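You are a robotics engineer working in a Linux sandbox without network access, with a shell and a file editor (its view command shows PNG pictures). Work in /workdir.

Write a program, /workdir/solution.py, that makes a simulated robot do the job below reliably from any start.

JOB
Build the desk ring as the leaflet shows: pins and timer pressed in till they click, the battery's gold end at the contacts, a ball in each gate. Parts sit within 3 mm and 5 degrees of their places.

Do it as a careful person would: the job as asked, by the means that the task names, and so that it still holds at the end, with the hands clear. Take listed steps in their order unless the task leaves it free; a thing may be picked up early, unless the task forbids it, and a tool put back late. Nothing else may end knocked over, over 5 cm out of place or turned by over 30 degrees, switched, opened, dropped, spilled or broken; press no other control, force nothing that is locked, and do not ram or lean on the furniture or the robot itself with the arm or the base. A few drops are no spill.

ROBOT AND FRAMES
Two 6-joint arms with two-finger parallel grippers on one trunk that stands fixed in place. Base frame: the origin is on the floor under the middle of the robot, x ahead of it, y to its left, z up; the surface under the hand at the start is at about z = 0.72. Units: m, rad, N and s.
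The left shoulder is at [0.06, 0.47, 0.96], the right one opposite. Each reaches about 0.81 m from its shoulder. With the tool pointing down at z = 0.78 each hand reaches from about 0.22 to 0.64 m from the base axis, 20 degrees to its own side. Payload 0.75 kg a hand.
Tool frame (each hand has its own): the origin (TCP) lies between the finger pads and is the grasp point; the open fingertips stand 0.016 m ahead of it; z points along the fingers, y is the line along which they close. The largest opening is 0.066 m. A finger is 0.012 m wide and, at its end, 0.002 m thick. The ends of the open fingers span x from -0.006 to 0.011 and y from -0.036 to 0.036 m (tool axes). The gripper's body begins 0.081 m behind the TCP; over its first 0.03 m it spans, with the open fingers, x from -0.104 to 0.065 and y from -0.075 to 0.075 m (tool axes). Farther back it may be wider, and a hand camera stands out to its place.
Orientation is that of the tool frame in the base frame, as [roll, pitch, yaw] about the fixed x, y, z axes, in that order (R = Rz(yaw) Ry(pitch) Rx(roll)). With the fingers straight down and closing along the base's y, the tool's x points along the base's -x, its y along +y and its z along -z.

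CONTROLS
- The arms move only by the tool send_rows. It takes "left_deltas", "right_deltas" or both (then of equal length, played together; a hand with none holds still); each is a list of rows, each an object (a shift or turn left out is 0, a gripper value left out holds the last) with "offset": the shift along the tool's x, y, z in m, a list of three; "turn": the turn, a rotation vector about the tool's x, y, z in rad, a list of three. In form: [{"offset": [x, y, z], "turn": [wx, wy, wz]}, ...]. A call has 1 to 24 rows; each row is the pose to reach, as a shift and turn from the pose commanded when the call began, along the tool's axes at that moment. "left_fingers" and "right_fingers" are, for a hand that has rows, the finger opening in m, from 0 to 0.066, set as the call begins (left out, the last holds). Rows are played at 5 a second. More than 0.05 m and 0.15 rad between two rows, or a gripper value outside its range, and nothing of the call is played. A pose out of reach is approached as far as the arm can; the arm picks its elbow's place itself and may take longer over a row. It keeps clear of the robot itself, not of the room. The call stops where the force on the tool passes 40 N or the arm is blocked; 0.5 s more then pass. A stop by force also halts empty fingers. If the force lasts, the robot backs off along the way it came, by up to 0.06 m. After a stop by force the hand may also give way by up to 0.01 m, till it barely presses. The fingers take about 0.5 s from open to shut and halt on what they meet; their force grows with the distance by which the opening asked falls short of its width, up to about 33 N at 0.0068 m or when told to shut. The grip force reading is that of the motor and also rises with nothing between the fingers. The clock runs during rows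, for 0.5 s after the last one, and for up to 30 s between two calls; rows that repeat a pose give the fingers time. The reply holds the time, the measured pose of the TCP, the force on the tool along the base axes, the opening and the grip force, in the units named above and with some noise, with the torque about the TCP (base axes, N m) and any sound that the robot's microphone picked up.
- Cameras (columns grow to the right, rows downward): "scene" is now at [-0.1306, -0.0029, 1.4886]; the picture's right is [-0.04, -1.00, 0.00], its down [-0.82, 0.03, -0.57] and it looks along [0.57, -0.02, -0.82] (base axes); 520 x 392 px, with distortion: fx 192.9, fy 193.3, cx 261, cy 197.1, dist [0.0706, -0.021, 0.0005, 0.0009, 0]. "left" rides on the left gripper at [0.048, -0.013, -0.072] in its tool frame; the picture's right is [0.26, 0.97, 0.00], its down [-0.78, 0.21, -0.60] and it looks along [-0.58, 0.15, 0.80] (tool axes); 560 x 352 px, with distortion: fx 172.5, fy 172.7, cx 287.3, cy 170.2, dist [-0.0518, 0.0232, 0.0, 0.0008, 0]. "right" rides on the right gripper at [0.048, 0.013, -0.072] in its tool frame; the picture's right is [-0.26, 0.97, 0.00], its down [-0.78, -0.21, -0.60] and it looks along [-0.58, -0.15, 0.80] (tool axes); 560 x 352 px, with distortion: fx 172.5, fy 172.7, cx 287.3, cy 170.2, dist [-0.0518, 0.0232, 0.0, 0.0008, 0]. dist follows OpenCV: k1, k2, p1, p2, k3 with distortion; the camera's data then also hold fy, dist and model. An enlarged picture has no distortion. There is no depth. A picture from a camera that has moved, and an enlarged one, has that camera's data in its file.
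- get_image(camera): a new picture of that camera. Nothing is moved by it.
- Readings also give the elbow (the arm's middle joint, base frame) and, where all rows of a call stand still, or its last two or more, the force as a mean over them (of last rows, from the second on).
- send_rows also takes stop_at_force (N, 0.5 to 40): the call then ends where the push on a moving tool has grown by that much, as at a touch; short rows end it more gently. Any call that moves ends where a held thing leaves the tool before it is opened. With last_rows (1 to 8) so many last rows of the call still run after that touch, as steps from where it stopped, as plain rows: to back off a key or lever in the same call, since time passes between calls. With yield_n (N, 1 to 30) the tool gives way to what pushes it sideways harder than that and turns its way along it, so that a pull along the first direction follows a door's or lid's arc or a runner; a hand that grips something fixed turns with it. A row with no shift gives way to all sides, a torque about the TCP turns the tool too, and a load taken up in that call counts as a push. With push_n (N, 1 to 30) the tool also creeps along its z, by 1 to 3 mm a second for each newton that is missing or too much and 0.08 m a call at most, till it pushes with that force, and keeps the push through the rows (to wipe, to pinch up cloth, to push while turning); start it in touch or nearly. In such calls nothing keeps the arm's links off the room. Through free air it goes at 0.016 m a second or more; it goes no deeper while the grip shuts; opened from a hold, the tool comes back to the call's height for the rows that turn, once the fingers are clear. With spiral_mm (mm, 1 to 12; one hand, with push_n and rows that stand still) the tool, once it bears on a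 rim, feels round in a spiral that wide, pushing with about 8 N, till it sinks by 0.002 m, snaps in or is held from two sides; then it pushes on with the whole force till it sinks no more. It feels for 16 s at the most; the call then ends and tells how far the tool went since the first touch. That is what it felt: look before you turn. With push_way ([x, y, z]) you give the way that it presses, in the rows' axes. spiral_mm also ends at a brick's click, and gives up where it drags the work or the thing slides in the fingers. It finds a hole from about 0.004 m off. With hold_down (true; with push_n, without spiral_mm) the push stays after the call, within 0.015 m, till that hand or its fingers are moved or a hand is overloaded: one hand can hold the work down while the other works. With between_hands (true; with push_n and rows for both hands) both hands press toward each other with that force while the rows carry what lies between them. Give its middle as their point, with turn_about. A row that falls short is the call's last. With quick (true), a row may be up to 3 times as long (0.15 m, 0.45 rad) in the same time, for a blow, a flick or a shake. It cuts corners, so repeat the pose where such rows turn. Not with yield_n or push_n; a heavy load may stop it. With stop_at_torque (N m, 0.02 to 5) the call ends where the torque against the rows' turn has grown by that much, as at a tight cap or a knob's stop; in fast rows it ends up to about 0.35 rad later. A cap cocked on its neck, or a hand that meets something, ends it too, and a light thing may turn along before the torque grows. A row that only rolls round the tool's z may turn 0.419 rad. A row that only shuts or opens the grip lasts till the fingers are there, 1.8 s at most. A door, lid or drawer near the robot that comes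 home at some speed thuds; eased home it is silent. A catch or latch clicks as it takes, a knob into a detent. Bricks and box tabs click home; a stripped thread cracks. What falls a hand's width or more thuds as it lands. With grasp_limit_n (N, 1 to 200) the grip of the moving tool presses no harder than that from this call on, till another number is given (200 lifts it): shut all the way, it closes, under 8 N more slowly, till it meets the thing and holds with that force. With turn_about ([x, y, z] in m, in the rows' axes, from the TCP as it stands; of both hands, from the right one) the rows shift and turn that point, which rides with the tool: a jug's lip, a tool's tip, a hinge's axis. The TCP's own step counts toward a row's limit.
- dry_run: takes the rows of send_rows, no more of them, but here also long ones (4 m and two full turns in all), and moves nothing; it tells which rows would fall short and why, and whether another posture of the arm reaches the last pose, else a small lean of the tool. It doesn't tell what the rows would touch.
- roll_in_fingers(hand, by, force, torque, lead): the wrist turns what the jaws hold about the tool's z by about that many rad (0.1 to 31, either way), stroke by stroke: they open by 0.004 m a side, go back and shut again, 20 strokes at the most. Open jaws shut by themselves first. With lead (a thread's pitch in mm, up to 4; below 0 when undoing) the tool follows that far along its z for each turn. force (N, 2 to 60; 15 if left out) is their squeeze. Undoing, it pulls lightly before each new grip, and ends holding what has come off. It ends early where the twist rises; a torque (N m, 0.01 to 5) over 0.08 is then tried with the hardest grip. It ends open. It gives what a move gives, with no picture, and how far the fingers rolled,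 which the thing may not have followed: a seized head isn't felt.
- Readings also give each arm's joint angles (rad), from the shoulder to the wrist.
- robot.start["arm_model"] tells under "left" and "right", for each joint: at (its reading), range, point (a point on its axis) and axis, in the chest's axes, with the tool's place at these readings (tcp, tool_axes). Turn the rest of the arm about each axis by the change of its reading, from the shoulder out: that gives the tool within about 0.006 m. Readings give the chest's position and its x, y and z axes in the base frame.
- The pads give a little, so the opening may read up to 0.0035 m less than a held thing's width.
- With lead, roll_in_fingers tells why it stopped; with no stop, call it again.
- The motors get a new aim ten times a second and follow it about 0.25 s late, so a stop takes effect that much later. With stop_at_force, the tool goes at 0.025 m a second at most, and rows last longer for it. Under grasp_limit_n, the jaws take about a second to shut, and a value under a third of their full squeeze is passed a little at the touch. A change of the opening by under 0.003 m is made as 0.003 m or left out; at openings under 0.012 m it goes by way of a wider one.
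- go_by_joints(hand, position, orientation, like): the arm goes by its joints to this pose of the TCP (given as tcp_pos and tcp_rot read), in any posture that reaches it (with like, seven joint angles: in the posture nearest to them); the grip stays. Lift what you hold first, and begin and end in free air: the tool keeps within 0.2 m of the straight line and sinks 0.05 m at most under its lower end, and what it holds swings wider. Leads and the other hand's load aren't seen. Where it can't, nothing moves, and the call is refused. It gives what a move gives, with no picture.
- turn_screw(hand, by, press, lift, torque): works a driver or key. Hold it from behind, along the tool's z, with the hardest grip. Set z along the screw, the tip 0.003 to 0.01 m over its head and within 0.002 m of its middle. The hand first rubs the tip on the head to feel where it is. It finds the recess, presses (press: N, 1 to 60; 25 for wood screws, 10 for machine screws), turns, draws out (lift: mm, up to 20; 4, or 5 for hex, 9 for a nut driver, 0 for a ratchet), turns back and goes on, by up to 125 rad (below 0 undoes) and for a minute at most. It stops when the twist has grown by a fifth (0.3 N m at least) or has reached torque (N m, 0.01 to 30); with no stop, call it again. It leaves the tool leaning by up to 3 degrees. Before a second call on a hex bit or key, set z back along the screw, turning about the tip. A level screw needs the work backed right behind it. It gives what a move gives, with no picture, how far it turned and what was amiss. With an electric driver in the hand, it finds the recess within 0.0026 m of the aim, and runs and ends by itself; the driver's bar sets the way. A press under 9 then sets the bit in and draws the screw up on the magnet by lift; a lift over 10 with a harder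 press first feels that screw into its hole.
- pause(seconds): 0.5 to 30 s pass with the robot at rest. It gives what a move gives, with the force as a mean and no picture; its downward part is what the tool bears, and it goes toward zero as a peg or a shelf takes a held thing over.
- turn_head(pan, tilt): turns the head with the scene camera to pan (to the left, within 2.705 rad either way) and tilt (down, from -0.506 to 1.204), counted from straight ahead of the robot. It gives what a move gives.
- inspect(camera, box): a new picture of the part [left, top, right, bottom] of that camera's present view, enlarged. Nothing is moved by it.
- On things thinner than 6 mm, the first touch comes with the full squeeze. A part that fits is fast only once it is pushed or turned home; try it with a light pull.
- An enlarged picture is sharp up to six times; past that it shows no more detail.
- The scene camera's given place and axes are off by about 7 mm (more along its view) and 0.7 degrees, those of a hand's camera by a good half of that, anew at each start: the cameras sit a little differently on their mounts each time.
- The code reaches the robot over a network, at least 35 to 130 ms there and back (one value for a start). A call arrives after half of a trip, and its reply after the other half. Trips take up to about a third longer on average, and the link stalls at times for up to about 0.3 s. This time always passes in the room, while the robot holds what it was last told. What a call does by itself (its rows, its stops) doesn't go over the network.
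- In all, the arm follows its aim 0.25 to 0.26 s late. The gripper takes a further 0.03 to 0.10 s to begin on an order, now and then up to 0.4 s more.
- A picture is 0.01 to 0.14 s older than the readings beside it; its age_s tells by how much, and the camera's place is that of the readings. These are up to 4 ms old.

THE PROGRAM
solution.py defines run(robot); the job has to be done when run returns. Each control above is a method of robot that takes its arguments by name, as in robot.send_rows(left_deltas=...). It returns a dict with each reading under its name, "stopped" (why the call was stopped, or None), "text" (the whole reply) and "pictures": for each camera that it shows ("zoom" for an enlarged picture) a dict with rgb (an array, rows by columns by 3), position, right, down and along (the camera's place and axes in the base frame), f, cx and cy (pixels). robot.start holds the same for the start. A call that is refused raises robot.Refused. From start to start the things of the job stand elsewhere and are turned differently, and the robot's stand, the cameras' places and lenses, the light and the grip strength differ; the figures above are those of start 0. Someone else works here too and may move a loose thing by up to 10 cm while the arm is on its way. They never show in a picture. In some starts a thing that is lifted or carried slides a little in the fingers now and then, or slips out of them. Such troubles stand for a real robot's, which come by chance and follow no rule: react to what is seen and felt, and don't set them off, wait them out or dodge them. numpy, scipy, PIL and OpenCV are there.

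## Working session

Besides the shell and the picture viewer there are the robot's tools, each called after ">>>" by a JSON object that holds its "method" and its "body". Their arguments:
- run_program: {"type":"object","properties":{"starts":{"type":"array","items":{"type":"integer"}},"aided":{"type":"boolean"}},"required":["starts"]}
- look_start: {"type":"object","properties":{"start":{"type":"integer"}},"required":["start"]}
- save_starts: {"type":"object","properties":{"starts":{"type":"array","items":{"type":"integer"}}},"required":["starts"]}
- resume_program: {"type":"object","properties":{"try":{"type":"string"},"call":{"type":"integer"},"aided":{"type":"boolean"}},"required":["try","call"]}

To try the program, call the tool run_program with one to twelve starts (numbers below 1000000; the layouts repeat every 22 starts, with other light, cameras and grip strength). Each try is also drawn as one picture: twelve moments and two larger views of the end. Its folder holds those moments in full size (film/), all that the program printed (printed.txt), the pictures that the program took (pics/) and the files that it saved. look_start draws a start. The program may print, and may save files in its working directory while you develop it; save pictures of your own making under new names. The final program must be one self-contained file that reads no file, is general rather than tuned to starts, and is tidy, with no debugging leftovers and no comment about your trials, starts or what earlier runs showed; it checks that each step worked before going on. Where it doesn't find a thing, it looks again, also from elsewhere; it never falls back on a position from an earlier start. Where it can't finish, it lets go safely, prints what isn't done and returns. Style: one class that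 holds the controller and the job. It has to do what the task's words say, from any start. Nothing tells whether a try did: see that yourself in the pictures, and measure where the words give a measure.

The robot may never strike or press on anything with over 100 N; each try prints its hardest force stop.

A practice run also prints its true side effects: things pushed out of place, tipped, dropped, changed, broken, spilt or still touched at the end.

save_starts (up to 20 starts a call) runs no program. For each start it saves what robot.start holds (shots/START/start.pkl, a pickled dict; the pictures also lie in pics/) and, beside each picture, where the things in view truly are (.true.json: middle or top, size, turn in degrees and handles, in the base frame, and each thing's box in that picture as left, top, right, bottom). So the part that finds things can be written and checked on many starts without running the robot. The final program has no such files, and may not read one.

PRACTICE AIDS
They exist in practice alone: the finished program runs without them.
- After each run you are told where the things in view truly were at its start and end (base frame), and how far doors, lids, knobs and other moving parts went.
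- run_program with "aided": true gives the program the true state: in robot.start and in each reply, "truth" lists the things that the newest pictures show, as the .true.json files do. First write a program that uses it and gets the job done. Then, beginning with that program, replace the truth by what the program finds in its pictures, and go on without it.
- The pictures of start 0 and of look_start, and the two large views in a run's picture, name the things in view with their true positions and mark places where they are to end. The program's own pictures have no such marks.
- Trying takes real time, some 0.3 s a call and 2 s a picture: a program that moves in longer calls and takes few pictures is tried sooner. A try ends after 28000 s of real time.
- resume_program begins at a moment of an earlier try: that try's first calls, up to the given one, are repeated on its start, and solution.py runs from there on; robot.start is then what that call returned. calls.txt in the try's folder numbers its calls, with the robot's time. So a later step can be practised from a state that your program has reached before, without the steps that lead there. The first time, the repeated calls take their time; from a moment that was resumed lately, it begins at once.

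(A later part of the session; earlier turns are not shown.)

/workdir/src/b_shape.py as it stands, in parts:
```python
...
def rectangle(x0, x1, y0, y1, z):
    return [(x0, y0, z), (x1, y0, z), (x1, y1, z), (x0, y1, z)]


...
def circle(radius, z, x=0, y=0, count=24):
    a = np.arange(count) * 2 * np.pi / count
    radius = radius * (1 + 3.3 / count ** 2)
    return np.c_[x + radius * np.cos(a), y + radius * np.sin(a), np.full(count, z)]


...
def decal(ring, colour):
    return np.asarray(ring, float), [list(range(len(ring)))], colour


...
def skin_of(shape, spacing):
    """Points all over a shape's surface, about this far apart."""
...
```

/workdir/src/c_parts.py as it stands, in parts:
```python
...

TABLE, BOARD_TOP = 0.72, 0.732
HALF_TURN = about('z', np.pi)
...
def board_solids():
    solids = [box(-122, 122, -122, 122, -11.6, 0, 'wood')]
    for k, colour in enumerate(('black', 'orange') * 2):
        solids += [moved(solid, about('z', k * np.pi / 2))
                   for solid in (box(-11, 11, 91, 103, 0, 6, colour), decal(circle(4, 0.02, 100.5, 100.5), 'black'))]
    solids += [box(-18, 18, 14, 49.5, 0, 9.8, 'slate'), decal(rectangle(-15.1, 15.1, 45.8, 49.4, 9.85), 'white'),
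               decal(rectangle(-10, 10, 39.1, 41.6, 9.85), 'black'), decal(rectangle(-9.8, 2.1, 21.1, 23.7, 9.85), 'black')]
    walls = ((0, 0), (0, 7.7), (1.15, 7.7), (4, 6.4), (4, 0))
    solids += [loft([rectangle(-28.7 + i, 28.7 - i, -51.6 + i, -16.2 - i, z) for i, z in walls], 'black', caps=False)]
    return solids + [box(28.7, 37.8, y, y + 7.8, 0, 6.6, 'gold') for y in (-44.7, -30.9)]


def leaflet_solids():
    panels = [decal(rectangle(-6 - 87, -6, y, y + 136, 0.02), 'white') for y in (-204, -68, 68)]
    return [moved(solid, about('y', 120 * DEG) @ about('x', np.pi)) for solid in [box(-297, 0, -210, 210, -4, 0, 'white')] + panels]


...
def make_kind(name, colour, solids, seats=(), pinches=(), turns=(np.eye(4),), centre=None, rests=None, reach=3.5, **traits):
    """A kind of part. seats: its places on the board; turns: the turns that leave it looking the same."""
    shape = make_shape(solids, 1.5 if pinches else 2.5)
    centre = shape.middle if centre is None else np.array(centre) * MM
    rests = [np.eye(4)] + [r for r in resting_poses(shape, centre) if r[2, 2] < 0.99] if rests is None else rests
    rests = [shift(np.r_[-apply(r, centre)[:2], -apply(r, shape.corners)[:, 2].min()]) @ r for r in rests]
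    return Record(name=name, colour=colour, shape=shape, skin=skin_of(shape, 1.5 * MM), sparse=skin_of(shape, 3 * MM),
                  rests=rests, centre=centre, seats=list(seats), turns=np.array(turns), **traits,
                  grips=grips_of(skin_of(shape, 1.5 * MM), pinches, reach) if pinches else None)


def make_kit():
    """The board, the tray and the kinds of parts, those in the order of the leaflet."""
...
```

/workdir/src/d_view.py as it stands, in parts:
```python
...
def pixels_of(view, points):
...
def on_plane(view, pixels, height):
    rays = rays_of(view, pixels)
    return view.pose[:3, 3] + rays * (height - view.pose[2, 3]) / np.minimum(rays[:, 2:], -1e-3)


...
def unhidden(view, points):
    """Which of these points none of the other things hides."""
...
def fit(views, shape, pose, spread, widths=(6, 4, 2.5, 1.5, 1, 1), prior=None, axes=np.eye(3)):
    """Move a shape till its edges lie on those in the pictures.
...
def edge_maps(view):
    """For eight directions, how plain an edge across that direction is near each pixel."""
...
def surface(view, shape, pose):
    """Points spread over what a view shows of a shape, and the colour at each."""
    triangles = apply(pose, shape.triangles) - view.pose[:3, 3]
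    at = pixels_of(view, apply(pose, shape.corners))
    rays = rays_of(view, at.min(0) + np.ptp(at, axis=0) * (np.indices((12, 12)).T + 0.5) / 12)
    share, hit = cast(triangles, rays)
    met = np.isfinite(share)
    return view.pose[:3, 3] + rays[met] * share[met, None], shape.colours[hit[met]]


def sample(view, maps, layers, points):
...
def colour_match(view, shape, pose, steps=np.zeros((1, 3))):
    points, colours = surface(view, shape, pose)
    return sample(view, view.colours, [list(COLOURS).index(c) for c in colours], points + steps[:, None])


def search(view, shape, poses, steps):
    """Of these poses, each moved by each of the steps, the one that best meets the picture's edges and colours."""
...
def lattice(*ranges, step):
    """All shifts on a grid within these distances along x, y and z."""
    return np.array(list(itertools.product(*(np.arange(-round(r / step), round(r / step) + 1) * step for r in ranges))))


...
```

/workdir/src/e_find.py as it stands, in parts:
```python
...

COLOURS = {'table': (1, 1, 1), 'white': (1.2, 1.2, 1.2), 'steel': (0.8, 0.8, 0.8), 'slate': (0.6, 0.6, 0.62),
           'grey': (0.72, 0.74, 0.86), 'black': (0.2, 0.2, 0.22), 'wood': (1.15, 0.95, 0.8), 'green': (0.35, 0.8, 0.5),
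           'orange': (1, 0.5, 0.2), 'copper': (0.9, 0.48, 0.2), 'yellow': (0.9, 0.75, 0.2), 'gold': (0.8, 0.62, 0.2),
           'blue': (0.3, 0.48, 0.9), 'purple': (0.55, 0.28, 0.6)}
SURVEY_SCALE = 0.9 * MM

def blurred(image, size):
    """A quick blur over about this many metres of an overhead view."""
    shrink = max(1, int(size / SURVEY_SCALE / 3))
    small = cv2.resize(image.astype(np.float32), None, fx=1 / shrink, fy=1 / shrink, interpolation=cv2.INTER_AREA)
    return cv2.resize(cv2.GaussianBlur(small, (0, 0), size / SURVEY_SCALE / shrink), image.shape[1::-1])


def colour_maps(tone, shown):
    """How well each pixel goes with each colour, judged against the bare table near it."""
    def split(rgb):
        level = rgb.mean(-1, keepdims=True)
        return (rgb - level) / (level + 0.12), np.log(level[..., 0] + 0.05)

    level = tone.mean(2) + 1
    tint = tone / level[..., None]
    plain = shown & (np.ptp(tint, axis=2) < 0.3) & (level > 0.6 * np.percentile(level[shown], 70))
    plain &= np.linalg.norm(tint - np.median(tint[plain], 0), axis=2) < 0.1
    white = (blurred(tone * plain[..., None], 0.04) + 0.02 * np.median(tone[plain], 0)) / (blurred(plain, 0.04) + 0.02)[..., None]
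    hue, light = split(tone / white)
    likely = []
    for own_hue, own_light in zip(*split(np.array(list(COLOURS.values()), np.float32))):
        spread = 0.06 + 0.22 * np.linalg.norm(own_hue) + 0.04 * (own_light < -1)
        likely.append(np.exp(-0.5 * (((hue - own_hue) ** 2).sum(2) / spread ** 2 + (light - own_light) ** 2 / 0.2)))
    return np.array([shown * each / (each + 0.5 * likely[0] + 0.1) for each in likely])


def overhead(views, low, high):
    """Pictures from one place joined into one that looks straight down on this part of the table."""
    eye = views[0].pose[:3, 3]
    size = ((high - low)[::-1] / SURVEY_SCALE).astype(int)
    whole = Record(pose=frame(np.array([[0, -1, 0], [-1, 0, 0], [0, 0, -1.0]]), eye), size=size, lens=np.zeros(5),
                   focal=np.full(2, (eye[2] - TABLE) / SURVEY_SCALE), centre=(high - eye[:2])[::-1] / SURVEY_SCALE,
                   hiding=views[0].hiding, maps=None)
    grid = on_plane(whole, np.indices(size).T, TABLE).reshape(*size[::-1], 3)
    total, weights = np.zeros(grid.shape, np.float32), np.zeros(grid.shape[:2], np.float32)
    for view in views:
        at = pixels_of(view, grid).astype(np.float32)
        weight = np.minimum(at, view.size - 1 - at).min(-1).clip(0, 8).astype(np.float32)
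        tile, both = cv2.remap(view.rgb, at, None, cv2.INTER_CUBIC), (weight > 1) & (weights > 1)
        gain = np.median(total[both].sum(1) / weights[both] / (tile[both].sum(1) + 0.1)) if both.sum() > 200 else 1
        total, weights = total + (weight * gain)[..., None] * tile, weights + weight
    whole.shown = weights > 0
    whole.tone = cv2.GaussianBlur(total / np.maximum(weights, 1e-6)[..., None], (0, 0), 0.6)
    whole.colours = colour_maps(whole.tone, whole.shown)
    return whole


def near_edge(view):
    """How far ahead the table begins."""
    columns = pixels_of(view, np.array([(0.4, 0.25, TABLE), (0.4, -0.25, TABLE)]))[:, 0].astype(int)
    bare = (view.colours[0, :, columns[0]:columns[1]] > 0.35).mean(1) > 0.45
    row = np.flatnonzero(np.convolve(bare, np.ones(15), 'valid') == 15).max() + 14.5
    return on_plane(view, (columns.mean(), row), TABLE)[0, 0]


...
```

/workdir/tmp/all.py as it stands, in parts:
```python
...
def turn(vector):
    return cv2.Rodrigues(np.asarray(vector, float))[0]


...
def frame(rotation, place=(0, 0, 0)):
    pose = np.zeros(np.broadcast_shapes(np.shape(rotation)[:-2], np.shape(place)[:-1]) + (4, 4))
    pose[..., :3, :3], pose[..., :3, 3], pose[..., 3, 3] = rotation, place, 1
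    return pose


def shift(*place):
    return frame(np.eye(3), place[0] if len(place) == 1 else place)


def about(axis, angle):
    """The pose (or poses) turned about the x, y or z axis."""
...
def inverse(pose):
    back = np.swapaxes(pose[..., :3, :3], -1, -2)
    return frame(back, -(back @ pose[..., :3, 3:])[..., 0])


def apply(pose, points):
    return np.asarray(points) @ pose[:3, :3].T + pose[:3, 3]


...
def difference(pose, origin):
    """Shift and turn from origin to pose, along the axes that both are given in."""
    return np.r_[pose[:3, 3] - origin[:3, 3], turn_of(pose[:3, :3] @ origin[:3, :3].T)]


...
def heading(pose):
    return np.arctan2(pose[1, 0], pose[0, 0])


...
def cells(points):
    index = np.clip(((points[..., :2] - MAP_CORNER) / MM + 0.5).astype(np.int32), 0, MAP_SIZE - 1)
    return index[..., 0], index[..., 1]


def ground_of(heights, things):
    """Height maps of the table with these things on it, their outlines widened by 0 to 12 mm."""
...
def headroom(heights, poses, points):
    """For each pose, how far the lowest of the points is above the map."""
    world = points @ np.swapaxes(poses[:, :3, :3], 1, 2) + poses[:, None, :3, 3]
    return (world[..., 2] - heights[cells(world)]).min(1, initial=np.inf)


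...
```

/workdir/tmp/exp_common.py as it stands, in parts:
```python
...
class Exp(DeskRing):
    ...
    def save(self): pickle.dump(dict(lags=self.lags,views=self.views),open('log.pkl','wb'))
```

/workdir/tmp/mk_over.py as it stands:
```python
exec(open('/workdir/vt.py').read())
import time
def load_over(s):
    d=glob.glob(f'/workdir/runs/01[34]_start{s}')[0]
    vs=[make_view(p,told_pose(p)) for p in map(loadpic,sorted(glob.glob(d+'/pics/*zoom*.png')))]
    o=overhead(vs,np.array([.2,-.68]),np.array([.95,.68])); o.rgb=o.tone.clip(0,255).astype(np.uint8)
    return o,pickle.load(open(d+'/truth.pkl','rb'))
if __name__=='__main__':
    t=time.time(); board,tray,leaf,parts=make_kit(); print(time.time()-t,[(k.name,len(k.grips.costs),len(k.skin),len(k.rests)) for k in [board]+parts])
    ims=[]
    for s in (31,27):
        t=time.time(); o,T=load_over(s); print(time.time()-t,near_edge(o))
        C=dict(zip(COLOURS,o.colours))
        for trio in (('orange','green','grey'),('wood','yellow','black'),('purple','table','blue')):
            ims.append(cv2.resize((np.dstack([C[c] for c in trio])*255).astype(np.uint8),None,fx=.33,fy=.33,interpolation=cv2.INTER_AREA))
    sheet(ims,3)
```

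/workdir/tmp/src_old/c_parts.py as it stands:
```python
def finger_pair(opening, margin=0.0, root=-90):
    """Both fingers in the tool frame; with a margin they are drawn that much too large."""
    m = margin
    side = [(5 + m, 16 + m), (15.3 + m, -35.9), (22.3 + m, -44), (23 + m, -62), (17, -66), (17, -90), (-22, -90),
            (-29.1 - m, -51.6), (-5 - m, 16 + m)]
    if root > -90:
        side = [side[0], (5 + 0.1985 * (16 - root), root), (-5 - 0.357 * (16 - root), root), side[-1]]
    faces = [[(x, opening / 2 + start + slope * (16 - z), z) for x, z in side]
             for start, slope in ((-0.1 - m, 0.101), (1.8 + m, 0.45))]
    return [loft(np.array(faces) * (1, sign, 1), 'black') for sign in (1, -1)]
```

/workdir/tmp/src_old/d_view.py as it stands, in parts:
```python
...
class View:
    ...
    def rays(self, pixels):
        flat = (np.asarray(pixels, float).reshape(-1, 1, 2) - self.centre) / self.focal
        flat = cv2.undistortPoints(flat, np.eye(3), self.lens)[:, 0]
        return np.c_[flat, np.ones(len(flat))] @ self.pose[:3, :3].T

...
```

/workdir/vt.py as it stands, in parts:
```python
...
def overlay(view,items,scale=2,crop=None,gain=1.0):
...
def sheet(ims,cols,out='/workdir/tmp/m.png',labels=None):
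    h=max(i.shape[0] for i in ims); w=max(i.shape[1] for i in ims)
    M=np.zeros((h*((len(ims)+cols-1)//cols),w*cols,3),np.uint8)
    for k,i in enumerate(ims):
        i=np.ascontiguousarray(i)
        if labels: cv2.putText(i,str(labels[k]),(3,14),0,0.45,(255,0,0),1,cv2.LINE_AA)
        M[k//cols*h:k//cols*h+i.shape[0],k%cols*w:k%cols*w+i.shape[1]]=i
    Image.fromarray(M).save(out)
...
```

View /workdir/tmp/m.png

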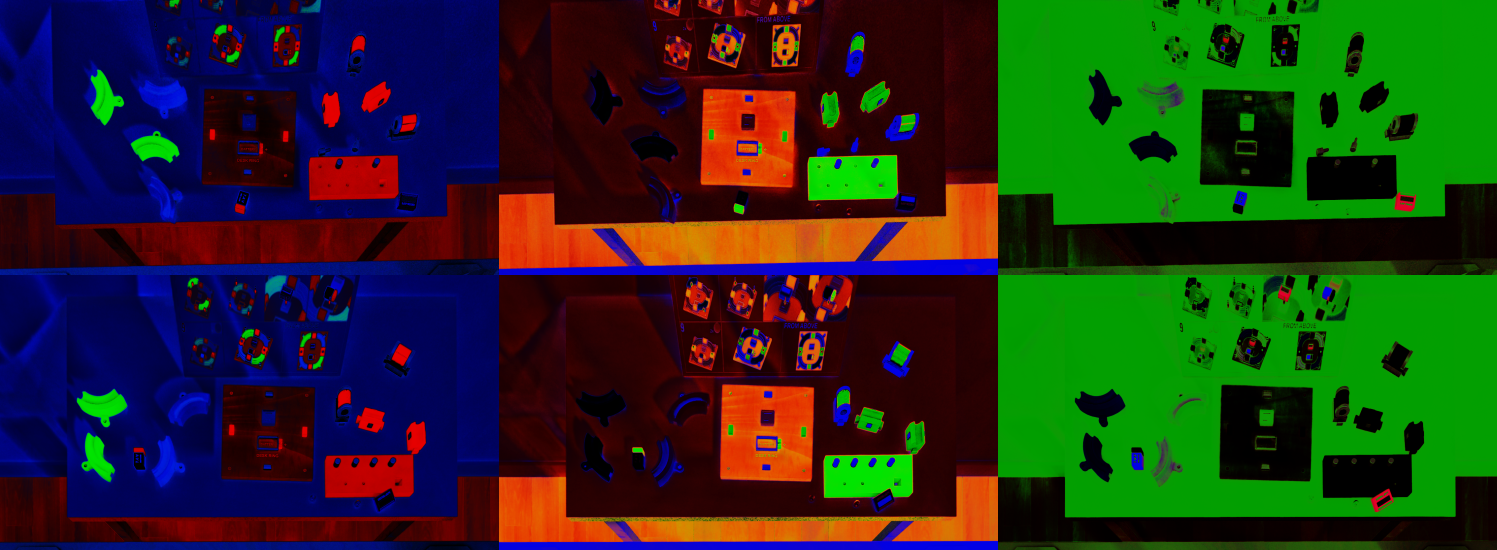

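```bash
cd /workdir; python - <<'EOF'
s=open('src/e_find.py').read()
s=s.replace("    return np.array([shown * each / (each + 0.5 * likely[0] + 0.1) for each in likely])","    return likely * (shown / (np.max(likely, 0) + 0.1))")
s=s[:s.index('def near_edge')]+'''def near_edge(view, board):
    """How far ahead the table begins, in front of the board."""
    corners = pixels_of(view, board[:3, 3] + [(-0.13, 0.2, 0), (-0.13, -0.2, 0)]).astype(int)
    bare = (view.colours[0, corners[0, 1] - 50:, corners[0, 0]:corners[1, 0]] > 0.3).mean(1)
    return on_plane(view, corners.mean(0) + (0, np.argmax(bare < 0.2) - 52), TABLE)[0, 0]


def cover(view, triangles, margin=2):
    """The pixels on which these triangles lie."""
    mask = np.zeros(view.size[::-1], np.uint8)
    for corners in np.round(pixels_of(view, triangles).clip(-9000, 9000)).astype(np.int32):
        cv2.fillConvexPoly(mask, corners, 1)
    return cv2.dilate(mask, np.ones((2 * margin + 1,) * 2)) > 0


def likely_pixels(view, kind, free, count):
    """The pixels round which the picture has the most of a kind's colour and of edges."""
    size = 0.45 * kind.shape.radius
    colour = view.colours[list(COLOURS).index(kind.colour)]
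    edges = edge_maps(view).min(0) ** 2 if kind.colour == 'steel' else edge_maps(view).mean(0)
    interest = blurred(colour * free, size) * blurred(edges * free, size)
    for _ in range(count):
        pixel = cv2.minMaxLoc(interest)[3]
        yield pixel
        cv2.circle(interest, pixel, int(1.1 * kind.shape.radius / SURVEY_SCALE), 0, -1)


def settled(view, kind, pose, heights):
    """A part moved along the line of sight till it rests on what is there."""
    sight = apply(pose, kind.centre) - view.pose[:3, 3]
    poses = shift(np.arange(-0.04, 0.04, 0.5 * MM)[:, None] * sight / -sight[2]) @ pose
    return poses[np.argmax(headroom(heights, poses, kind.footing) < 0.25 * MM)]


def guess_at(view, kind, pixel, rests, floor):
    """The likeliest of the ways in which a thing can lie at a pixel, fitted to the picture."""
    radius, poses = kind.shape.radius, []
    for rest in rests:
        height = apply(rest, kind.shape.middle)[2]
        place = shift(on_plane(view, pixel, floor + height)[0] - (0, 0, height))
        plain = kind.colour == 'steel' or kind.name == 'pin' and abs(rest[2, 2]) > 0.9
        count = 1 if plain else int(np.clip(radius / MM, 24, 120))
        poses += list(place @ about('z', np.arange(count) * 2 * np.pi / count) @ rest)
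    reach = 0.3 * radius + 3 * MM
    start = search(view, kind.shape, poses, lattice(reach, reach, 0, step=1.5 * MM + radius / 60))
    return fit([view], kind.shape, start, [0.01, 0.01, 0.0005, 0.003, 0.003, 0.2], (5, 4, 3, 2, 1.5, 1, 1))


def merit(view, kind, found):
    return found.quality * (found.count > 15) + 0.5 * np.mean(colour_match(view, kind.shape, found.pose))
'''
open('src/e_find.py','w').write(s)
s=open('src/c_parts.py').read()
s=s.replace("sparse=skin_of(shape, 3 * MM),","footing=footing,")
s=s.replace("    rests = [shift(np.r_[-apply(r, centre)[:2], -apply(r, shape.corners)[:, 2].min()]) @ r for r in rests]","""    footing = skin_of(shape, 3 * MM)
    footing = footing[footing[:, 2] > 17.2 * MM] if name == 'pin' else footing
    rests = [shift(np.r_[-apply(r, shape.middle)[:2], -apply(r, footing)[:, 2].min()]) @ r for r in rests]""")
s=s.replace("box(-122, 122, -122, 122, -11.6, 0, 'wood')","box(-122, 122, -122, 122, -12, 0, 'wood')")
open('src/c_parts.py','w').write(s)
EOF
cat > tmp/t_find.py <<'EOF'
__name__='x'
exec(open('/workdir/tmp/mk_over.py').read())
board,tray,leaf,parts=make_kit()
NAME={'coil block':'coil block','gate block':'gate block','grey curve':'grey ring curve','green curve':'green ring curve','pin':'ring pin','timer':'lap timer','battery':'battery pack','ball':'runner ball'}
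for s in map(int,sys.argv[1:]):
    o,T=load_over(s); t0=time.time(); free=o.shown.copy(); things=[]; out=f'{s}:'
    def best(kind,n):
        c=[guess_at(o,kind,p,kind.rests[:1],TABLE) for p in likely_pixels(o,kind,free,n)]
        return max(c,key=lambda f:merit(o,kind,f)),c
    f,c=best(board,2); out+=f' board {[round(merit(o,board,x),2) for x in c]}'
    tb=[t for t in T if t['name']=='ring board'][0]; B=shift(tb['centre'])@about('z',tb['yaw']*DEG)
    g=fit([o],board.shape,f.pose,[.01,.01,.012,.012,.012,.1],(2,1.5,1,1)); out+=f' q{g.quality:.2f} d{np.round(difference(g.pose,B)*1e3).astype(int)}'
    o.pose=B@inverse(g.pose)@o.pose; things.append(Record(kind=board,pose=B))
    edge=near_edge(o,B); out+=f' edge {edge:.3f}'
    free&=on_plane(o,np.indices(o.size).T,TABLE)[:,0].reshape(free.shape)>edge
    f,c=best(tray,1); out+=f' tray {f.quality:.2f} {merit(o,tray,f):.2f}'; things.append(Record(kind=tray,pose=f.pose))
    X=search(o,leaf.shape,[shift(B[0,3]+.19,B[1,3],TABLE)@about('z',a*DEG) for a in range(-8,9)],lattice(.07,.12,0,step=.003))
    f=fit([o],leaf.shape,X,[.01,.01,.001,.003,.003,.1]); out+=f' leaf {f.quality:.2f} {np.round(f.pose[:2,3]-B[:2,3],3)} {heading(f.pose)/DEG:.1f}'
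    heights=ground_of(np.full(MAP_SIZE,TABLE,np.float32),things)[0]
    things.append(Record(kind=leaf,pose=f.pose)); free&=~cover(o,apply(f.pose,leaf.shape.triangles),6)
    for th in things[:2]:
        free&=~cover(o,apply(th.pose,th.kind.shape.triangles[th.kind.shape.colours!=th.kind.colour]))
    print(out,round(time.time()-t0,1)); out=''
    for kind in [parts[k] for k in (3,0,1,6,5,2,4,7)]:
        res=[]
        for p in likely_pixels(o,kind,free,len(kind.seats)+2):
            floor=max([TABLE]+[z for z in (.732,.74) if abs(heights[cells(on_plane(o,p,z+.008)[0])]-z)<.002])
            f=guess_at(o,kind,p,kind.rests[:2 if kind.name=='pin' else 1],floor); res.append((merit(o,kind,f),f))
        res.sort(key=lambda r:-r[0]); out+=f' |{kind.name[:5]}'
        for n,(m,f) in enumerate(res):
            c=apply(f.pose,kind.shape.middle); d=min([np.hypot(*(c[:2]-t['centre'][:2])) for t in T if t['name']==NAME[kind.name]]+[9])
            if n<=len(kind.seats): out+=f' {m:.2f}'+(f'({d*1e3:.0f})' if d<.03 else '(-)')
            if n<len(kind.seats):
                things.append(Record(kind=kind,pose=f.pose)); free&=~cover(o,apply(f.pose,kind.shape.triangles))
    print('  ',out,round(time.time()-t0,1))
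    Image.fromarray(overlay(o,[(t.kind.shape,t.pose) for t in things],1)).save(f'tmp/det{s}.png')
EOF
python tmp/t_find.py 27 31 22 23
```

```text
Traceback (most recent call last):
  File "/workdir/tmp/t_find.py", line 10, in <module>
    f,c=best(board,2); out+=f' board {[round(merit(o,board,x),2) for x in c]}'
        ~~~~^^^^^^^^^
  File "/workdir/tmp/t_find.py", line 8, in best
    c=[guess_at(o,kind,p,kind.rests[:1],TABLE) for p in likely_pixels(o,kind,free,n)]
                                                        ~~~~~~~~~~~~~^^^^^^^^^^^^^^^
  File "/workdir/tmp/all.py", line 648, in likely_pixels
    edges = edge_maps(view).min(0) ** 2 if kind.colour == 'steel' else edge_maps(view).mean(0)
                                                                       ~~~~~~~~~^^^^^^
  File "/workdir/tmp/all.py", line 509, in edge_maps
    dx, dy = (cv2.Sobel(view.tone, cv2.CV_32F, *order) / 4 for order in ((1, 0), (0, 1)))
    ^^^^^^
  File "/workdir/tmp/all.py", line 509, in <genexpr>
    dx, dy = (cv2.Sobel(view.tone, cv2.CV_32F, *order) / 4 for order in ((1, 0), (0, 1)))
              ~~~~~~~~~^^^^^^^^^^^^^^^^^^^^^^^^^^^^^^^
cv2.error: OpenCV(4.12.0) /io/opencv/modules/imgproc/src/filter.simd.hpp:3096: error: (-213:The function/feature is not implemented) Unsupported combination of buffer format (=22), and destination format (=21) in function 'getLinearColumnFilter'
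```

```bash
cd /workdir; sed -i 's/total, weights = total + (weight \* gain)\[..., None\] \* tile, weights + weight/total += (weight * float(gain))[..., None] * tile\n        weights += weight/' src/e_find.py; python tmp/t_find.py 27 31 22 23
```

```text
27: board [np.float64(1.22), np.float64(0.41)] q0.85 d[-5 15  5  3  3 10] edge 0.296 tray 0.71 1.10 leaf 0.70 [0.162 0.015] -0.4 6.1
    |green 1.22(2) 1.21(2) 0.71(-) |coil  1.19(3) 1.15(5) 0.48(-) |gate  1.19(5) 1.18(4) 0.47(-) |batte 1.02(1) 0.57(12) |timer 0.90(-) 0.89(-) |grey  1.09(1) 1.00(1) 0.68(-) |pin 0.81(4) 0.78(5) 0.77(5) 0.72(5) 0.36(-) |ball 1.00(3) 1.00(3) 0.96(2) 12.9
31: board [np.float64(0.93), np.float64(0.56)] q0.83 d[ 1  1  8 -7 -5 20] edge 0.347 tray 0.81 1.21 leaf 0.57 [0.178 0.016] 0.7 5.6
    |green 1.25(1) 1.22(2) 0.78(-) |coil  1.18(2) 0.78(6) 0.48(-) |gate  1.25(2) 1.22(2) 0.64(14) |batte 1.13(0) 0.72(12) |timer 1.24(-) 0.53(-) |grey  1.17(1) 1.16(0) 0.67(-) |pin 1.31(1) 1.30(1) 1.27(2) 0.83(6) 0.81(6) |ball 1.11(2) 1.10(2) 1.06(1) 12.1
22: board [np.float64(1.25), np.float64(0.72)] q0.85 d[ 6 12 -2  9 -6  0] edge 0.293 tray 0.76 1.16 leaf 0.64 [0.155 0.006] -2.3 5.8
    |green 1.29(2) 1.22(3) 0.77(-) |coil  1.19(2) 1.17(1) 0.55(-) |gate  1.21(1) 1.15(2) 0.39(27) |batte 1.03(3) 0.49(23) |timer 1.19(-) 0.37(-) |grey  1.27(2) 1.11(2) 0.75(-) |pin 1.18(1) 1.17(2) 0.84(17) 0.81(7) 0.80(7) |ball 1.11(0) 1.09(1) 1.01(1) 12.4
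23: board [np.float64(0.87), np.float64(0.43)] q0.71 d[ 2  5 13  0  0  7] edge 0.346 tray 0.79 1.19 leaf 0.62 [0.181 0.002] -0.1 5.8
    |green 1.22(2) 1.20(0) 0.69(-) |coil  1.20(3) 1.19(3) 0.59(-) |gate  1.21(3) 1.14(4) 0.52(30) |batte 1.04(2) 0.53(17) |timer 0.78(5) 0.61(17) |grey  1.22(1) 1.21(1) 0.74(-) |pin 1.29(3) 1.24(4) 1.21(4) 1.08(22) 0.83(3) |ball 0.81(4) 0.70(6) 0.59(-) 12.4
```

```bash
cd /workdir; python - <<'EOF'
from PIL import Image
import numpy as np
a=np.array(Image.open('tmp/det23.png'))[100:700,330:1250]; b=np.array(Image.open('tmp/det27.png'))[230:760,560:1480]
Image.fromarray(np.vstack([a,b])).save('tmp/m.png')
EOF
```

```text
(no output)
```

View /workdir/tmp/m.png

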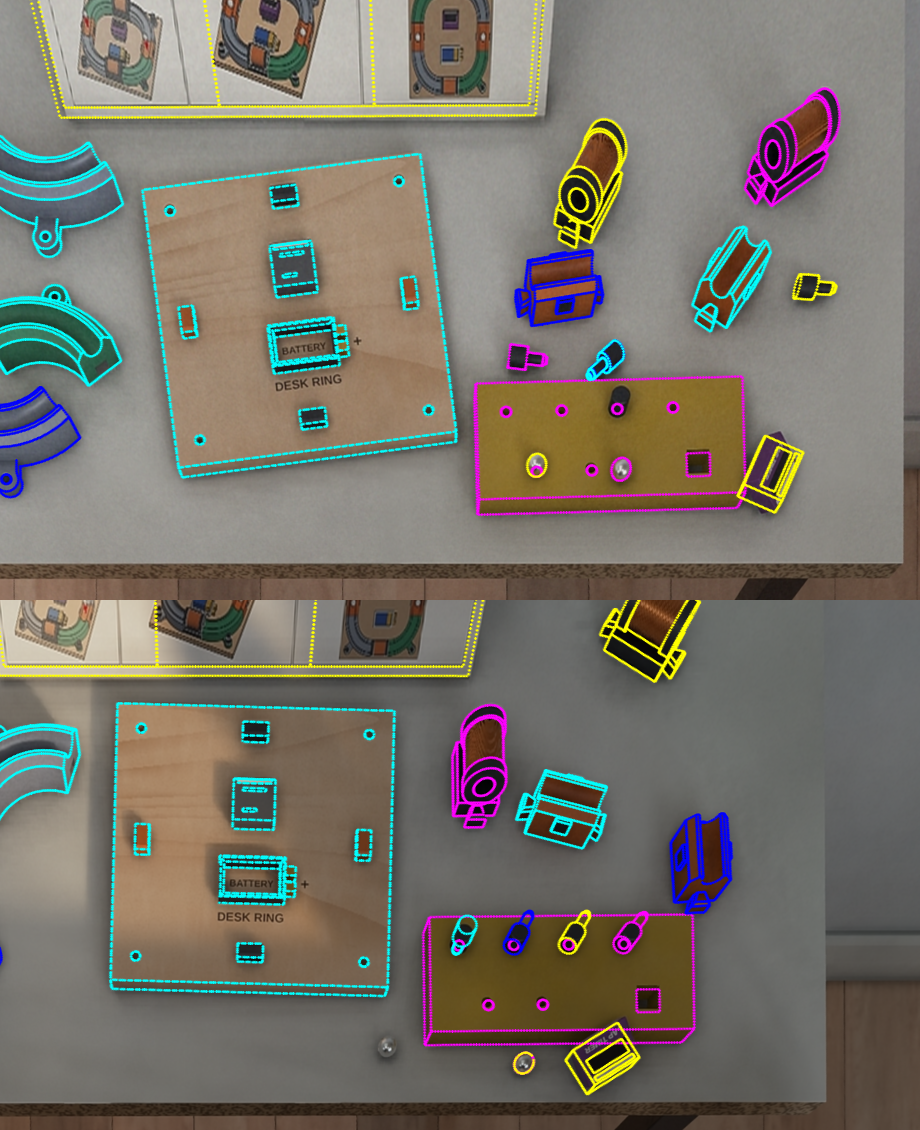

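```bash
cd /workdir; python - <<'EOF'
s=open('src/e_find.py').read()
s=s[:s.index('def guess_at')]+'''def guess_at(view, kind, pixel, rests, floor, lean=0.003):
    """The likeliest of the ways in which a thing can lie at a pixel, fitted to the picture."""
    radius, poses = kind.shape.radius, []
    for rest in rests:
        middle = apply(rest, kind.centre)
        place = shift(on_plane(view, pixel, floor + middle[2])[0])
        upright_round = len(kind.turns) > 2 and abs(rest[2, 2]) > 0.99
        count = 1 if upright_round else int(np.clip(radius / MM, 24, 120))
        poses += list(place @ about('z', np.arange(count) * 2 * np.pi / count) @ shift(-middle) @ rest)
    reach = min(0.45 * radius + 3 * MM, 0.045)
    start = search(view, kind.shape, poses, lattice(reach, reach, 0, step=1.5 * MM + radius / 60))
    found = fit([view], kind.shape, start, [0.01, 0.01, 0.0005, lean, lean, 0.2], (5, 4, 3, 2, 1.5, 1, 1))
    found.merit = merit(view, kind, found)
    return found


def merit(view, kind, found):
    return found.quality * min(found.count / 20, 1) + 0.5 * np.mean(colour_match(view, kind.shape, found.pose))


def find_fixture(view, kind, free):
    guesses = (guess_at(view, kind, pixel, kind.rests, TABLE) for pixel in likely_pixels(view, kind, free, 3))
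    return next((found.pose for found in guesses if found.merit > 0.85), None)


def find_leaflet(view, kind, board):
    behind = shift(board[0, 3] + 0.22, board[1, 3], TABLE) @ about('z', np.arange(-10, 11) * DEG)
    start = search(view, kind.shape, behind, lattice(0.11, 0.15, 0, step=3 * MM))
    return fit([view], kind.shape, start, [0.01, 0.01, 0.001, 0.003, 0.003, 0.1]).pose


def find_parts(view, kind, count, things, free, heights):
    """The poses of up to so many more parts of a kind, among things that are known."""
    view = Record(**{**vars(view), 'hiding': view.hiding + [(thing.kind.shape, thing.pose) for thing in things]})
    usual = 2 if kind.name == 'pin' else 1
    leaning = [frame(turn(way * 0.35)) @ kind.rests[0] for way in np.r_[np.eye(2, 3), -np.eye(2, 3)]]
    pixels, pool, chosen = list(likely_pixels(view, kind, free, count + 3)), [], []
    for rests, lean in ((kind.rests[:usual], 0.003), (leaning, 0.2), (kind.rests[usual:], 0.003)):
        for pixel in pixels if rests else ():
            below = [z for z in (BOARD_TOP, TRAY_TOP) if heights[cells(on_plane(view, pixel, z + 0.008)[0])] > z - MM]
            pool.append(guess_at(view, kind, pixel, rests, max(below + [TABLE]), lean))
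        chosen = []
        for found in sorted(pool, key=lambda found: -found.merit):
            found.pose = settled(view, kind, found.pose, heights)
            found.place = apply(found.pose, kind.centre)
            if len(chosen) < count and all(np.linalg.norm(found.place - c.place) > 0.6 * kind.shape.radius for c in chosen):
                chosen.append(found)
        if len(chosen) == count and chosen[-1].merit > 1.0:
            break
    view.log = [round(c.merit, 2) for c in chosen]
    return [found for found in chosen if found.merit > 0.5]
'''
open('src/e_find.py','w').write(s)
s=open('src/c_parts.py').read()
s=s.replace("decal(rectangle(-6 - 87, -6, y, y + 136, 0.02), 'white') for y in (-204, -68, 68)","decal(rectangle(-93, -6, *span, 0.02), 'white') for span in ((-204, -102), (-102, 51), (51, 204))")
s=s.replace("TABLE, BOARD_TOP = 0.72, 0.732","TABLE, BOARD_TOP, TRAY_TOP = 0.72, 0.732, 0.74")
open('src/c_parts.py','w').write(s)
s=open('src/d_view.py').read()
s=s.replace("""    met = np.isfinite(share)
    return view.pose[:3, 3] + rays[met] * share[met, None], shape.colours[hit[met]]""","""    met = np.isfinite(share)
    points = view.pose[:3, 3] + rays[met] * share[met, None]
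    seen = unhidden(view, points)
    return points[seen], shape.colours[hit[met][seen]]""")
open('src/d_view.py','w').write(s)
EOF
cat > tmp/t_find.py <<'EOF'
__name__='x'
exec(open('/workdir/tmp/mk_over.py').read())
board,tray,leaf,parts=make_kit()
NAME={'coil block':'coil block','gate block':'gate block','grey curve':'grey ring curve','green curve':'green ring curve','pin':'ring pin','timer':'lap timer','battery':'battery pack','ball':'runner ball'}
for s in map(int,sys.argv[1:]):
    o,T=load_over(s); t0=time.time(); free=o.shown.copy(); things=[]; out=f'{s}:'
    X=find_fixture(o,board,free)
    tb=[t for t in T if t['name']=='ring board'][0]; B=shift(tb['centre'])@about('z',tb['yaw']*DEG)
    g=fit([o],board.shape,X,[.01,.01,.012,.012,.012,.1],(2,1.5,1,1)); out+=f' b{merit(o,board,g):.2f}'
    o.pose=B@inverse(g.pose)@o.pose; things.append(Record(kind=board,pose=B))
    edge=near_edge(o,B); out+=f' e{B[0,3]-edge:.3f}'
    free&=on_plane(o,np.indices(o.size).T,TABLE)[:,0].reshape(free.shape)>edge
    things.append(Record(kind=tray,pose=find_fixture(o,tray,free)))
    X=find_leaflet(o,leaf,B); out+=f' l{fit([o],leaf.shape,X,[1e-4]*6,(1,)).quality:.2f}'
    heights=ground_of(np.full(MAP_SIZE,TABLE,np.float32),things)[0]
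    things.append(Record(kind=leaf,pose=X)); free&=~cover(o,apply(X,leaf.shape.triangles),6)
    for th in things[:2]:
        free&=~cover(o,apply(th.pose,th.kind.shape.triangles[th.kind.shape.colours!=th.kind.colour]))
    for kind in [parts[k] for k in (3,0,1,6,5,2,4,7)]:
        out+=f' |{kind.name[:3]}'
        for f in find_parts(o,kind,len(kind.seats),things,free,heights):
            c=apply(f.pose,kind.shape.middle); d=min([np.linalg.norm(c[:2]-t['centre'][:2]) for t in T if t['name']==NAME[kind.name]]+[9])
            out+=f' {f.merit*100:.0f}'+('' if d<.007 else f'({d*1e3:.0f})' if d<.03 else '(-)')
            things.append(Record(kind=kind,pose=f.pose)); free&=~cover(o,apply(f.pose,kind.shape.triangles))
    print(out,f'{time.time()-t0:.0f}s',flush=True)
    o.hiding=[(things[1].kind.shape,things[1].pose)]
    Image.fromarray(overlay(o,[(t.kind.shape,t.pose) for t in things],1)).save(f'tmp/det{s}.png')
    samples={}
    for t in things:
        o.hiding=[(u.kind.shape,u.pose) for u in things if u is not t]
        P,C=surface(o,t.kind.shape,t.pose); px=(pixels_of(o,P)+.5).astype(int).clip(0,o.size-1)
        for (x,y),c in zip(px,C): samples.setdefault(str(c),[]).append(o.tone[y,x]/o.white[y,x])
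    pickle.dump(dict(things=[(t.kind.name,t.pose) for t in things],edge=edge,samples=samples,cam=o.pose),open(f'tmp/det{s}.pkl','wb'))
EOF
sed -i 's/^    hue, light = split(tone \/ white)/    global WHITE; WHITE=white\n    hue, light = split(tone \/ white)/' src/e_find.py; sed -i 's/o.rgb=o.tone/o.white=WHITE; o.rgb=o.tone/' tmp/mk_over.py
export OMP_NUM_THREADS=1 OPENBLAS_NUM_THREADS=1; (python tmp/t_find.py $(seq 22 31) > tmp/a.txt 2>&1 &  python tmp/t_find.py $(seq 32 41) > tmp/b.txt 2>&1; wait); cat tmp/a.txt tmp/b.txt
```

```text
22: b1.30 e0.220 l0.74 |gre 129 121 |coi 119 117 |gat 121 115 |bat 103 |tim 119(-) |gre 127 113 |pin 126 123 123 118 |bal 115 103 20s
Traceback (most recent call last):
  File "/workdir/tmp/t_find.py", line 9, in <module>
    g=fit([o],board.shape,X,[.01,.01,.012,.012,.012,.1],(2,1.5,1,1)); out+=f' b{merit(o,board,g):.2f}'
  File "/workdir/tmp/all.py", line 475, in fit
    prior = (pose if prior is None else prior) @ centred
            ~~~~~~~~~~~~~~~~~~~~~~~~~~~~~~~~~~~^~~~~~~~~
ValueError: matmul: Input operand 0 does not have enough dimensions (has 0, gufunc core with signature (n?,k),(k,m?)->(n?,m?) requires 1)
32: b1.27 e0.206 l0.74 |gre 119 118 |coi 119 118 |gat 121 110 |bat 106 |tim 118(-) |gre 115 107 |pin 130 121 121 118 |bal 84 79 22s
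33: b1.29 e0.189 l0.73 |gre 123 115 |coi 121 118 |gat 117 112 |bat 110 |tim 114(10) |gre 116 106 |pin 129 127 126 120 |bal 105 92 22s
Traceback (most recent call last):
  File "/workdir/tmp/t_find.py", line 9, in <module>
    g=fit([o],board.shape,X,[.01,.01,.012,.012,.012,.1],(2,1.5,1,1)); out+=f' b{merit(o,board,g):.2f}'
  File "/workdir/tmp/all.py", line 475, in fit
    prior = (pose if prior is None else prior) @ centred
            ~~~~~~~~~~~~~~~~~~~~~~~~~~~~~~~~~~~^~~~~~~~~
ValueError: matmul: Input operand 0 does not have enough dimensions (has 0, gufunc core with signature (n?,k),(k,m?)->(n?,m?) requires 1)
```

```bash
cd /workdir; cat > tmp/t2.py <<'EOF'
__name__='x'
exec(open('/workdir/tmp/mk_over.py').read())
board,tray,leaf,parts=make_kit()
for s in (23,34):
    o,T=load_over(s); tb=[t for t in T if t['name']=='ring board'][0]; print(tb['centre'])
    for p in likely_pixels(o,board,o.shown,3):
        f=guess_at(o,board,p,board.rests,TABLE); print(on_plane(o,p,.732),f.pose[:3,3],heading(f.pose)/DEG,f.quality,f.merit)
S={}
for f in glob.glob('tmp/det*.pkl'):
    for c,v in pickle.load(open(f,'rb'))['samples'].items(): S.setdefault(c,[]).append(np.median(v,0))
for c in S: print(c,np.round(S[c],2).tolist())
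EOF
python tmp/t2.py
```

```text
[0.556, 0.105, 0.732]
[[0.5764 0.1122 0.732 ]] [0.5704 0.1126 0.7321] -83.40384708922852 0.35682547256566166 0.7989486410528226
[[0.2813 0.6696 0.732 ]] [0.3036 0.6553 0.732 ] -135.70879715229935 0.12523307583462923 0.44126097461884894
[[0.1963 0.503  0.732 ]] [0.2238 0.486  0.732 ] -89.98803541458608 0.24283295130419272 0.42856642615919616
[0.437, -0.104, 0.732]
[[0.307  0.6696 0.732 ]] [0.3377 0.6574 0.732 ] 72.59798295944103 0.10586523089474197 0.41076805363666047
[[ 0.4541 -0.1112  0.732 ]] [ 0.4588 -0.1073  0.732 ] -6.265486461995407 0.3132410856936685 0.757747792006027
[[ 0.9336 -0.2352  0.732 ]] [ 0.8947 -0.239   0.732 ] -125.39087674324323 0.3060813225273244 0.464722210558335
wood [[1.1299999952316284, 0.9700000286102295, 0.8199999928474426], [1.149999976158142, 0.9900000095367432, 0.8399999737739563], [1.3200000524520874, 1.100000023841858, 0.8899999856948853]]
black [[0.25999999046325684, 0.25999999046325684, 0.23999999463558197], [0.27000001072883606, 0.25, 0.25], [0.25999999046325684, 0.25999999046325684, 0.2800000011920929]]
slate [[0.5099999904632568, 0.5299999713897705, 0.5699999928474426], [0.49000000953674316, 0.5, 0.5299999713897705], [0.6299999952316284, 0.6399999856948853, 0.6499999761581421]]
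orange [[0.8100000023841858, 0.44999998807907104, 0.25], [0.8299999833106995, 0.4300000071525574, 0.2199999988079071], [0.8700000047683716, 0.4699999988079071, 0.25999999046325684]]
gold [[0.8799999952316284, 0.7099999785423279, 0.30000001192092896], [0.7900000214576721, 0.6399999856948853, 0.30000001192092896], [0.8999999761581421, 0.7400000095367432, 0.3400000035762787]]
yellow [[0.9800000190734863, 0.8100000023841858, 0.33000001311302185], [0.9800000190734863, 0.8100000023841858, 0.33000001311302185], [0.9700000286102295, 0.800000011920929, 0.33000001311302185]]
white [[1.0800000429153442, 1.0700000524520874, 1.0700000524520874], [1.059999942779541, 0.9800000190734863, 0.9399999976158142], [0.949999988079071, 0.9100000262260437, 0.9700000286102295]]
green [[0.3400000035762787, 0.6600000262260437, 0.5299999713897705], [0.3199999928474426, 0.6100000143051147, 0.47999998927116394], [0.3799999952316284, 0.7200000286102295, 0.5600000023841858]]
copper [[0.7599999904632568, 0.4099999964237213, 0.2199999988079071], [0.8600000143051147, 0.4699999988079071, 0.23999999463558197], [0.8600000143051147, 0.46000000834465027, 0.23999999463558197]]
blue [[0.30000001192092896, 0.4699999988079071, 0.8199999928474426], [0.3100000023841858, 0.46000000834465027, 0.800000011920929], [0.33000001311302185, 0.49000000953674316, 0.8299999833106995]]
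purple [[0.5099999904632568, 0.33000001311302185, 0.5799999833106995], [0.550000011920929, 0.36000001430511475, 0.6100000143051147], [0.550000011920929, 0.3400000035762787, 0.6000000238418579]]
grey [[0.6499999761581421, 0.699999988079071, 0.7799999713897705], [0.6399999856948853, 0.6700000166893005, 0.75], [0.8199999928474426, 0.8299999833106995, 0.8899999856948853]]
steel [[0.9399999976158142, 0.9100000262260437, 0.8999999761581421], [1.0199999809265137, 0.9800000190734863, 0.949999988079071], [1.0199999809265137, 1.0, 0.9900000095367432]]
```

```bash
cd /workdir; python - <<'EOF'
s=open('src/e_find.py').read()
s=s[:s.index('COLOURS = ')]+'''COLOURS = {'table': (1, 1, 1), 'white': (1.1, 1.08, 1.08), 'steel': (0.95, 0.92, 0.9), 'slate': (0.54, 0.55, 0.58),
           'grey': (0.68, 0.72, 0.8), 'black': (0.25, 0.25, 0.25), 'wood': (1.18, 1, 0.84), 'green': (0.34, 0.66, 0.52),
           'orange': (0.84, 0.45, 0.24), 'copper': (0.83, 0.45, 0.24), 'yellow': (0.98, 0.81, 0.33),
           'gold': (0.86, 0.7, 0.31), 'blue': (0.31, 0.47, 0.82), 'purple': (0.54, 0.34, 0.6)}
'''+s[s.index('SURVEY_SCALE = '):]
s=s.replace("rests, floor, lean=0.003):","rests, floor, rise=0.0005, lean=0.003):").replace("[0.01, 0.01, 0.0005, lean, lean, 0.2]","[0.01, 0.01, rise, lean, lean, 0.2]")
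s=s.replace("max(below + [TABLE]), lean))","max(below + [TABLE]), lean=lean))")
s=s.replace('''def find_fixture(view, kind, free):
    guesses = (guess_at(view, kind, pixel, kind.rests, TABLE) for pixel in likely_pixels(view, kind, free, 3))''','''def find_fixture(view, kind, free, **freedom):
    guesses = (guess_at(view, kind, pixel, kind.rests, TABLE, **freedom) for pixel in likely_pixels(view, kind, free, 5))''')
open('src/e_find.py','w').write(s)
EOF
sed -i 's/X=find_fixture(o,board,free)/X=find_fixture(o,board,free,rise=.015,lean=.012)/' tmp/t_find.py
export OMP_NUM_THREADS=1 OPENBLAS_NUM_THREADS=1; (python tmp/t_find.py $(seq 22 31) > tmp/a.txt 2>&1 &  python tmp/t_find.py $(seq 32 41) > tmp/b.txt 2>&1; wait); cat tmp/a.txt tmp/b.txt
```

```text
22: b1.30 e0.220 l0.74 |gre 132 124 |coi 119 116 |gat 127 122 |bat 104 |tim 122(-) |gre 127 113 |pin 127 124 124 117 |bal 115 103 21s
23: b1.31 e0.210 l0.75 |gre 126 124 |coi 120 119 |gat 127 118 |bat 106 |tim 110 |gre 122 120 |pin 128 127 124 120 |bal 82 79(-) 25s
24: b1.30 e0.229 l0.73 |gre 126 122 |coi 117 115 |gat 121 119 |bat 122 |tim 111(-) |gre 119 110 |pin 130 127 121 115 |bal 110 102 19s
Traceback (most recent call last):
  File "/workdir/tmp/t_find.py", line 15, in <module>
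    heights=ground_of(np.full(MAP_SIZE,TABLE,np.float32),things)[0]
            ~~~~~~~~~^^^^^^^^^^^^^^^^^^^^^^^^^^^^^^^^^^^^^^^^^^^
  File "/workdir/tmp/all.py", line 804, in ground_of
    points = apply(thing.pose, thing.kind.skin)
  File "/workdir/tmp/all.py", line 50, in apply
    return np.asarray(points) @ pose[:3, :3].T + pose[:3, 3]
                                ~~~~^^^^^^^^
TypeError: 'NoneType' object is not subscriptable
32: b1.28 e0.206 l0.74 |gre 122 122 |coi 119 118 |gat 124 115 |bat 108 |tim 119(-) |gre 116 107 |pin 131 123 122 119 |bal 88 84 22s
33: b1.29 e0.189 l0.55 |gre 125 117 |coi 120 118 |gat 122 116 |bat 112 |tim 112(10) |gre 118 107 |pin 129 128 126 121 |bal 107 96 20s
Traceback (most recent call last):
  File "/workdir/tmp/t_find.py", line 15, in <module>
    heights=ground_of(np.full(MAP_SIZE,TABLE,np.float32),things)[0]
            ~~~~~~~~~^^^^^^^^^^^^^^^^^^^^^^^^^^^^^^^^^^^^^^^^^^^
  File "/workdir/tmp/all.py", line 804, in ground_of
    points = apply(thing.pose, thing.kind.skin)
  File "/workdir/tmp/all.py", line 50, in apply
    return np.asarray(points) @ pose[:3, :3].T + pose[:3, 3]
                                ~~~~^^^^^^^^
TypeError: 'NoneType' object is not subscriptable
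```

```bash
cd /workdir; cat > tmp/t2.py <<'EOF'
__name__='x'
exec(open('/workdir/tmp/mk_over.py').read())
board,tray,leaf,parts=make_kit(); ims=[]
for s in (25,34):
    o,T=load_over(s); X=find_fixture(o,board,o.shown,rise=.015,lean=.012)
    tb=[t for t in T if t['name']=='ring board'][0]; B=shift(tb['centre'])@about('z',tb['yaw']*DEG); o.pose=B@inverse(X)@o.pose
    for p in likely_pixels(o,tray,o.shown,2):
        f=guess_at(o,tray,p,tray.rests,TABLE); print(on_plane(o,p,.732),f.pose[:3,3],heading(f.pose)/DEG,f.quality,f.merit)
        ims.append(overlay(o,[(tray.shape,f.pose)],1,(400,260)))
for s in (23,32,33):
    D=pickle.load(open(f'tmp/det{s}.pkl','rb')); im=np.array(Image.open(f'tmp/det{s}.png')); ims.append(im[470:730,850:1250] if s!=32 else im[440:700,900:1300])
sheet(ims,4)
EOF
python tmp/t2.py
```

```text
[[ 0.3746 -0.1928  0.732 ]] [ 0.3793 -0.2098  0.7198] -94.94019535590735 0.7358400732646311 1.1197842147271044
[[ 0.412  -0.0623  0.732 ]] [ 0.3886 -0.103   0.7199] 84.8457731207314 0.41123717543426197 0.6647672568349166
[[ 0.3434 -0.3531  0.732 ]] [ 0.3435 -0.3737  0.7197] -90.12350653284014 0.7935632894265154 1.1809195482107135
[[ 0.3775 -0.2245  0.732 ]] [ 0.3437 -0.2661  0.7199] 89.71492512406607 0.35077736345880733 0.6028145386631985
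```

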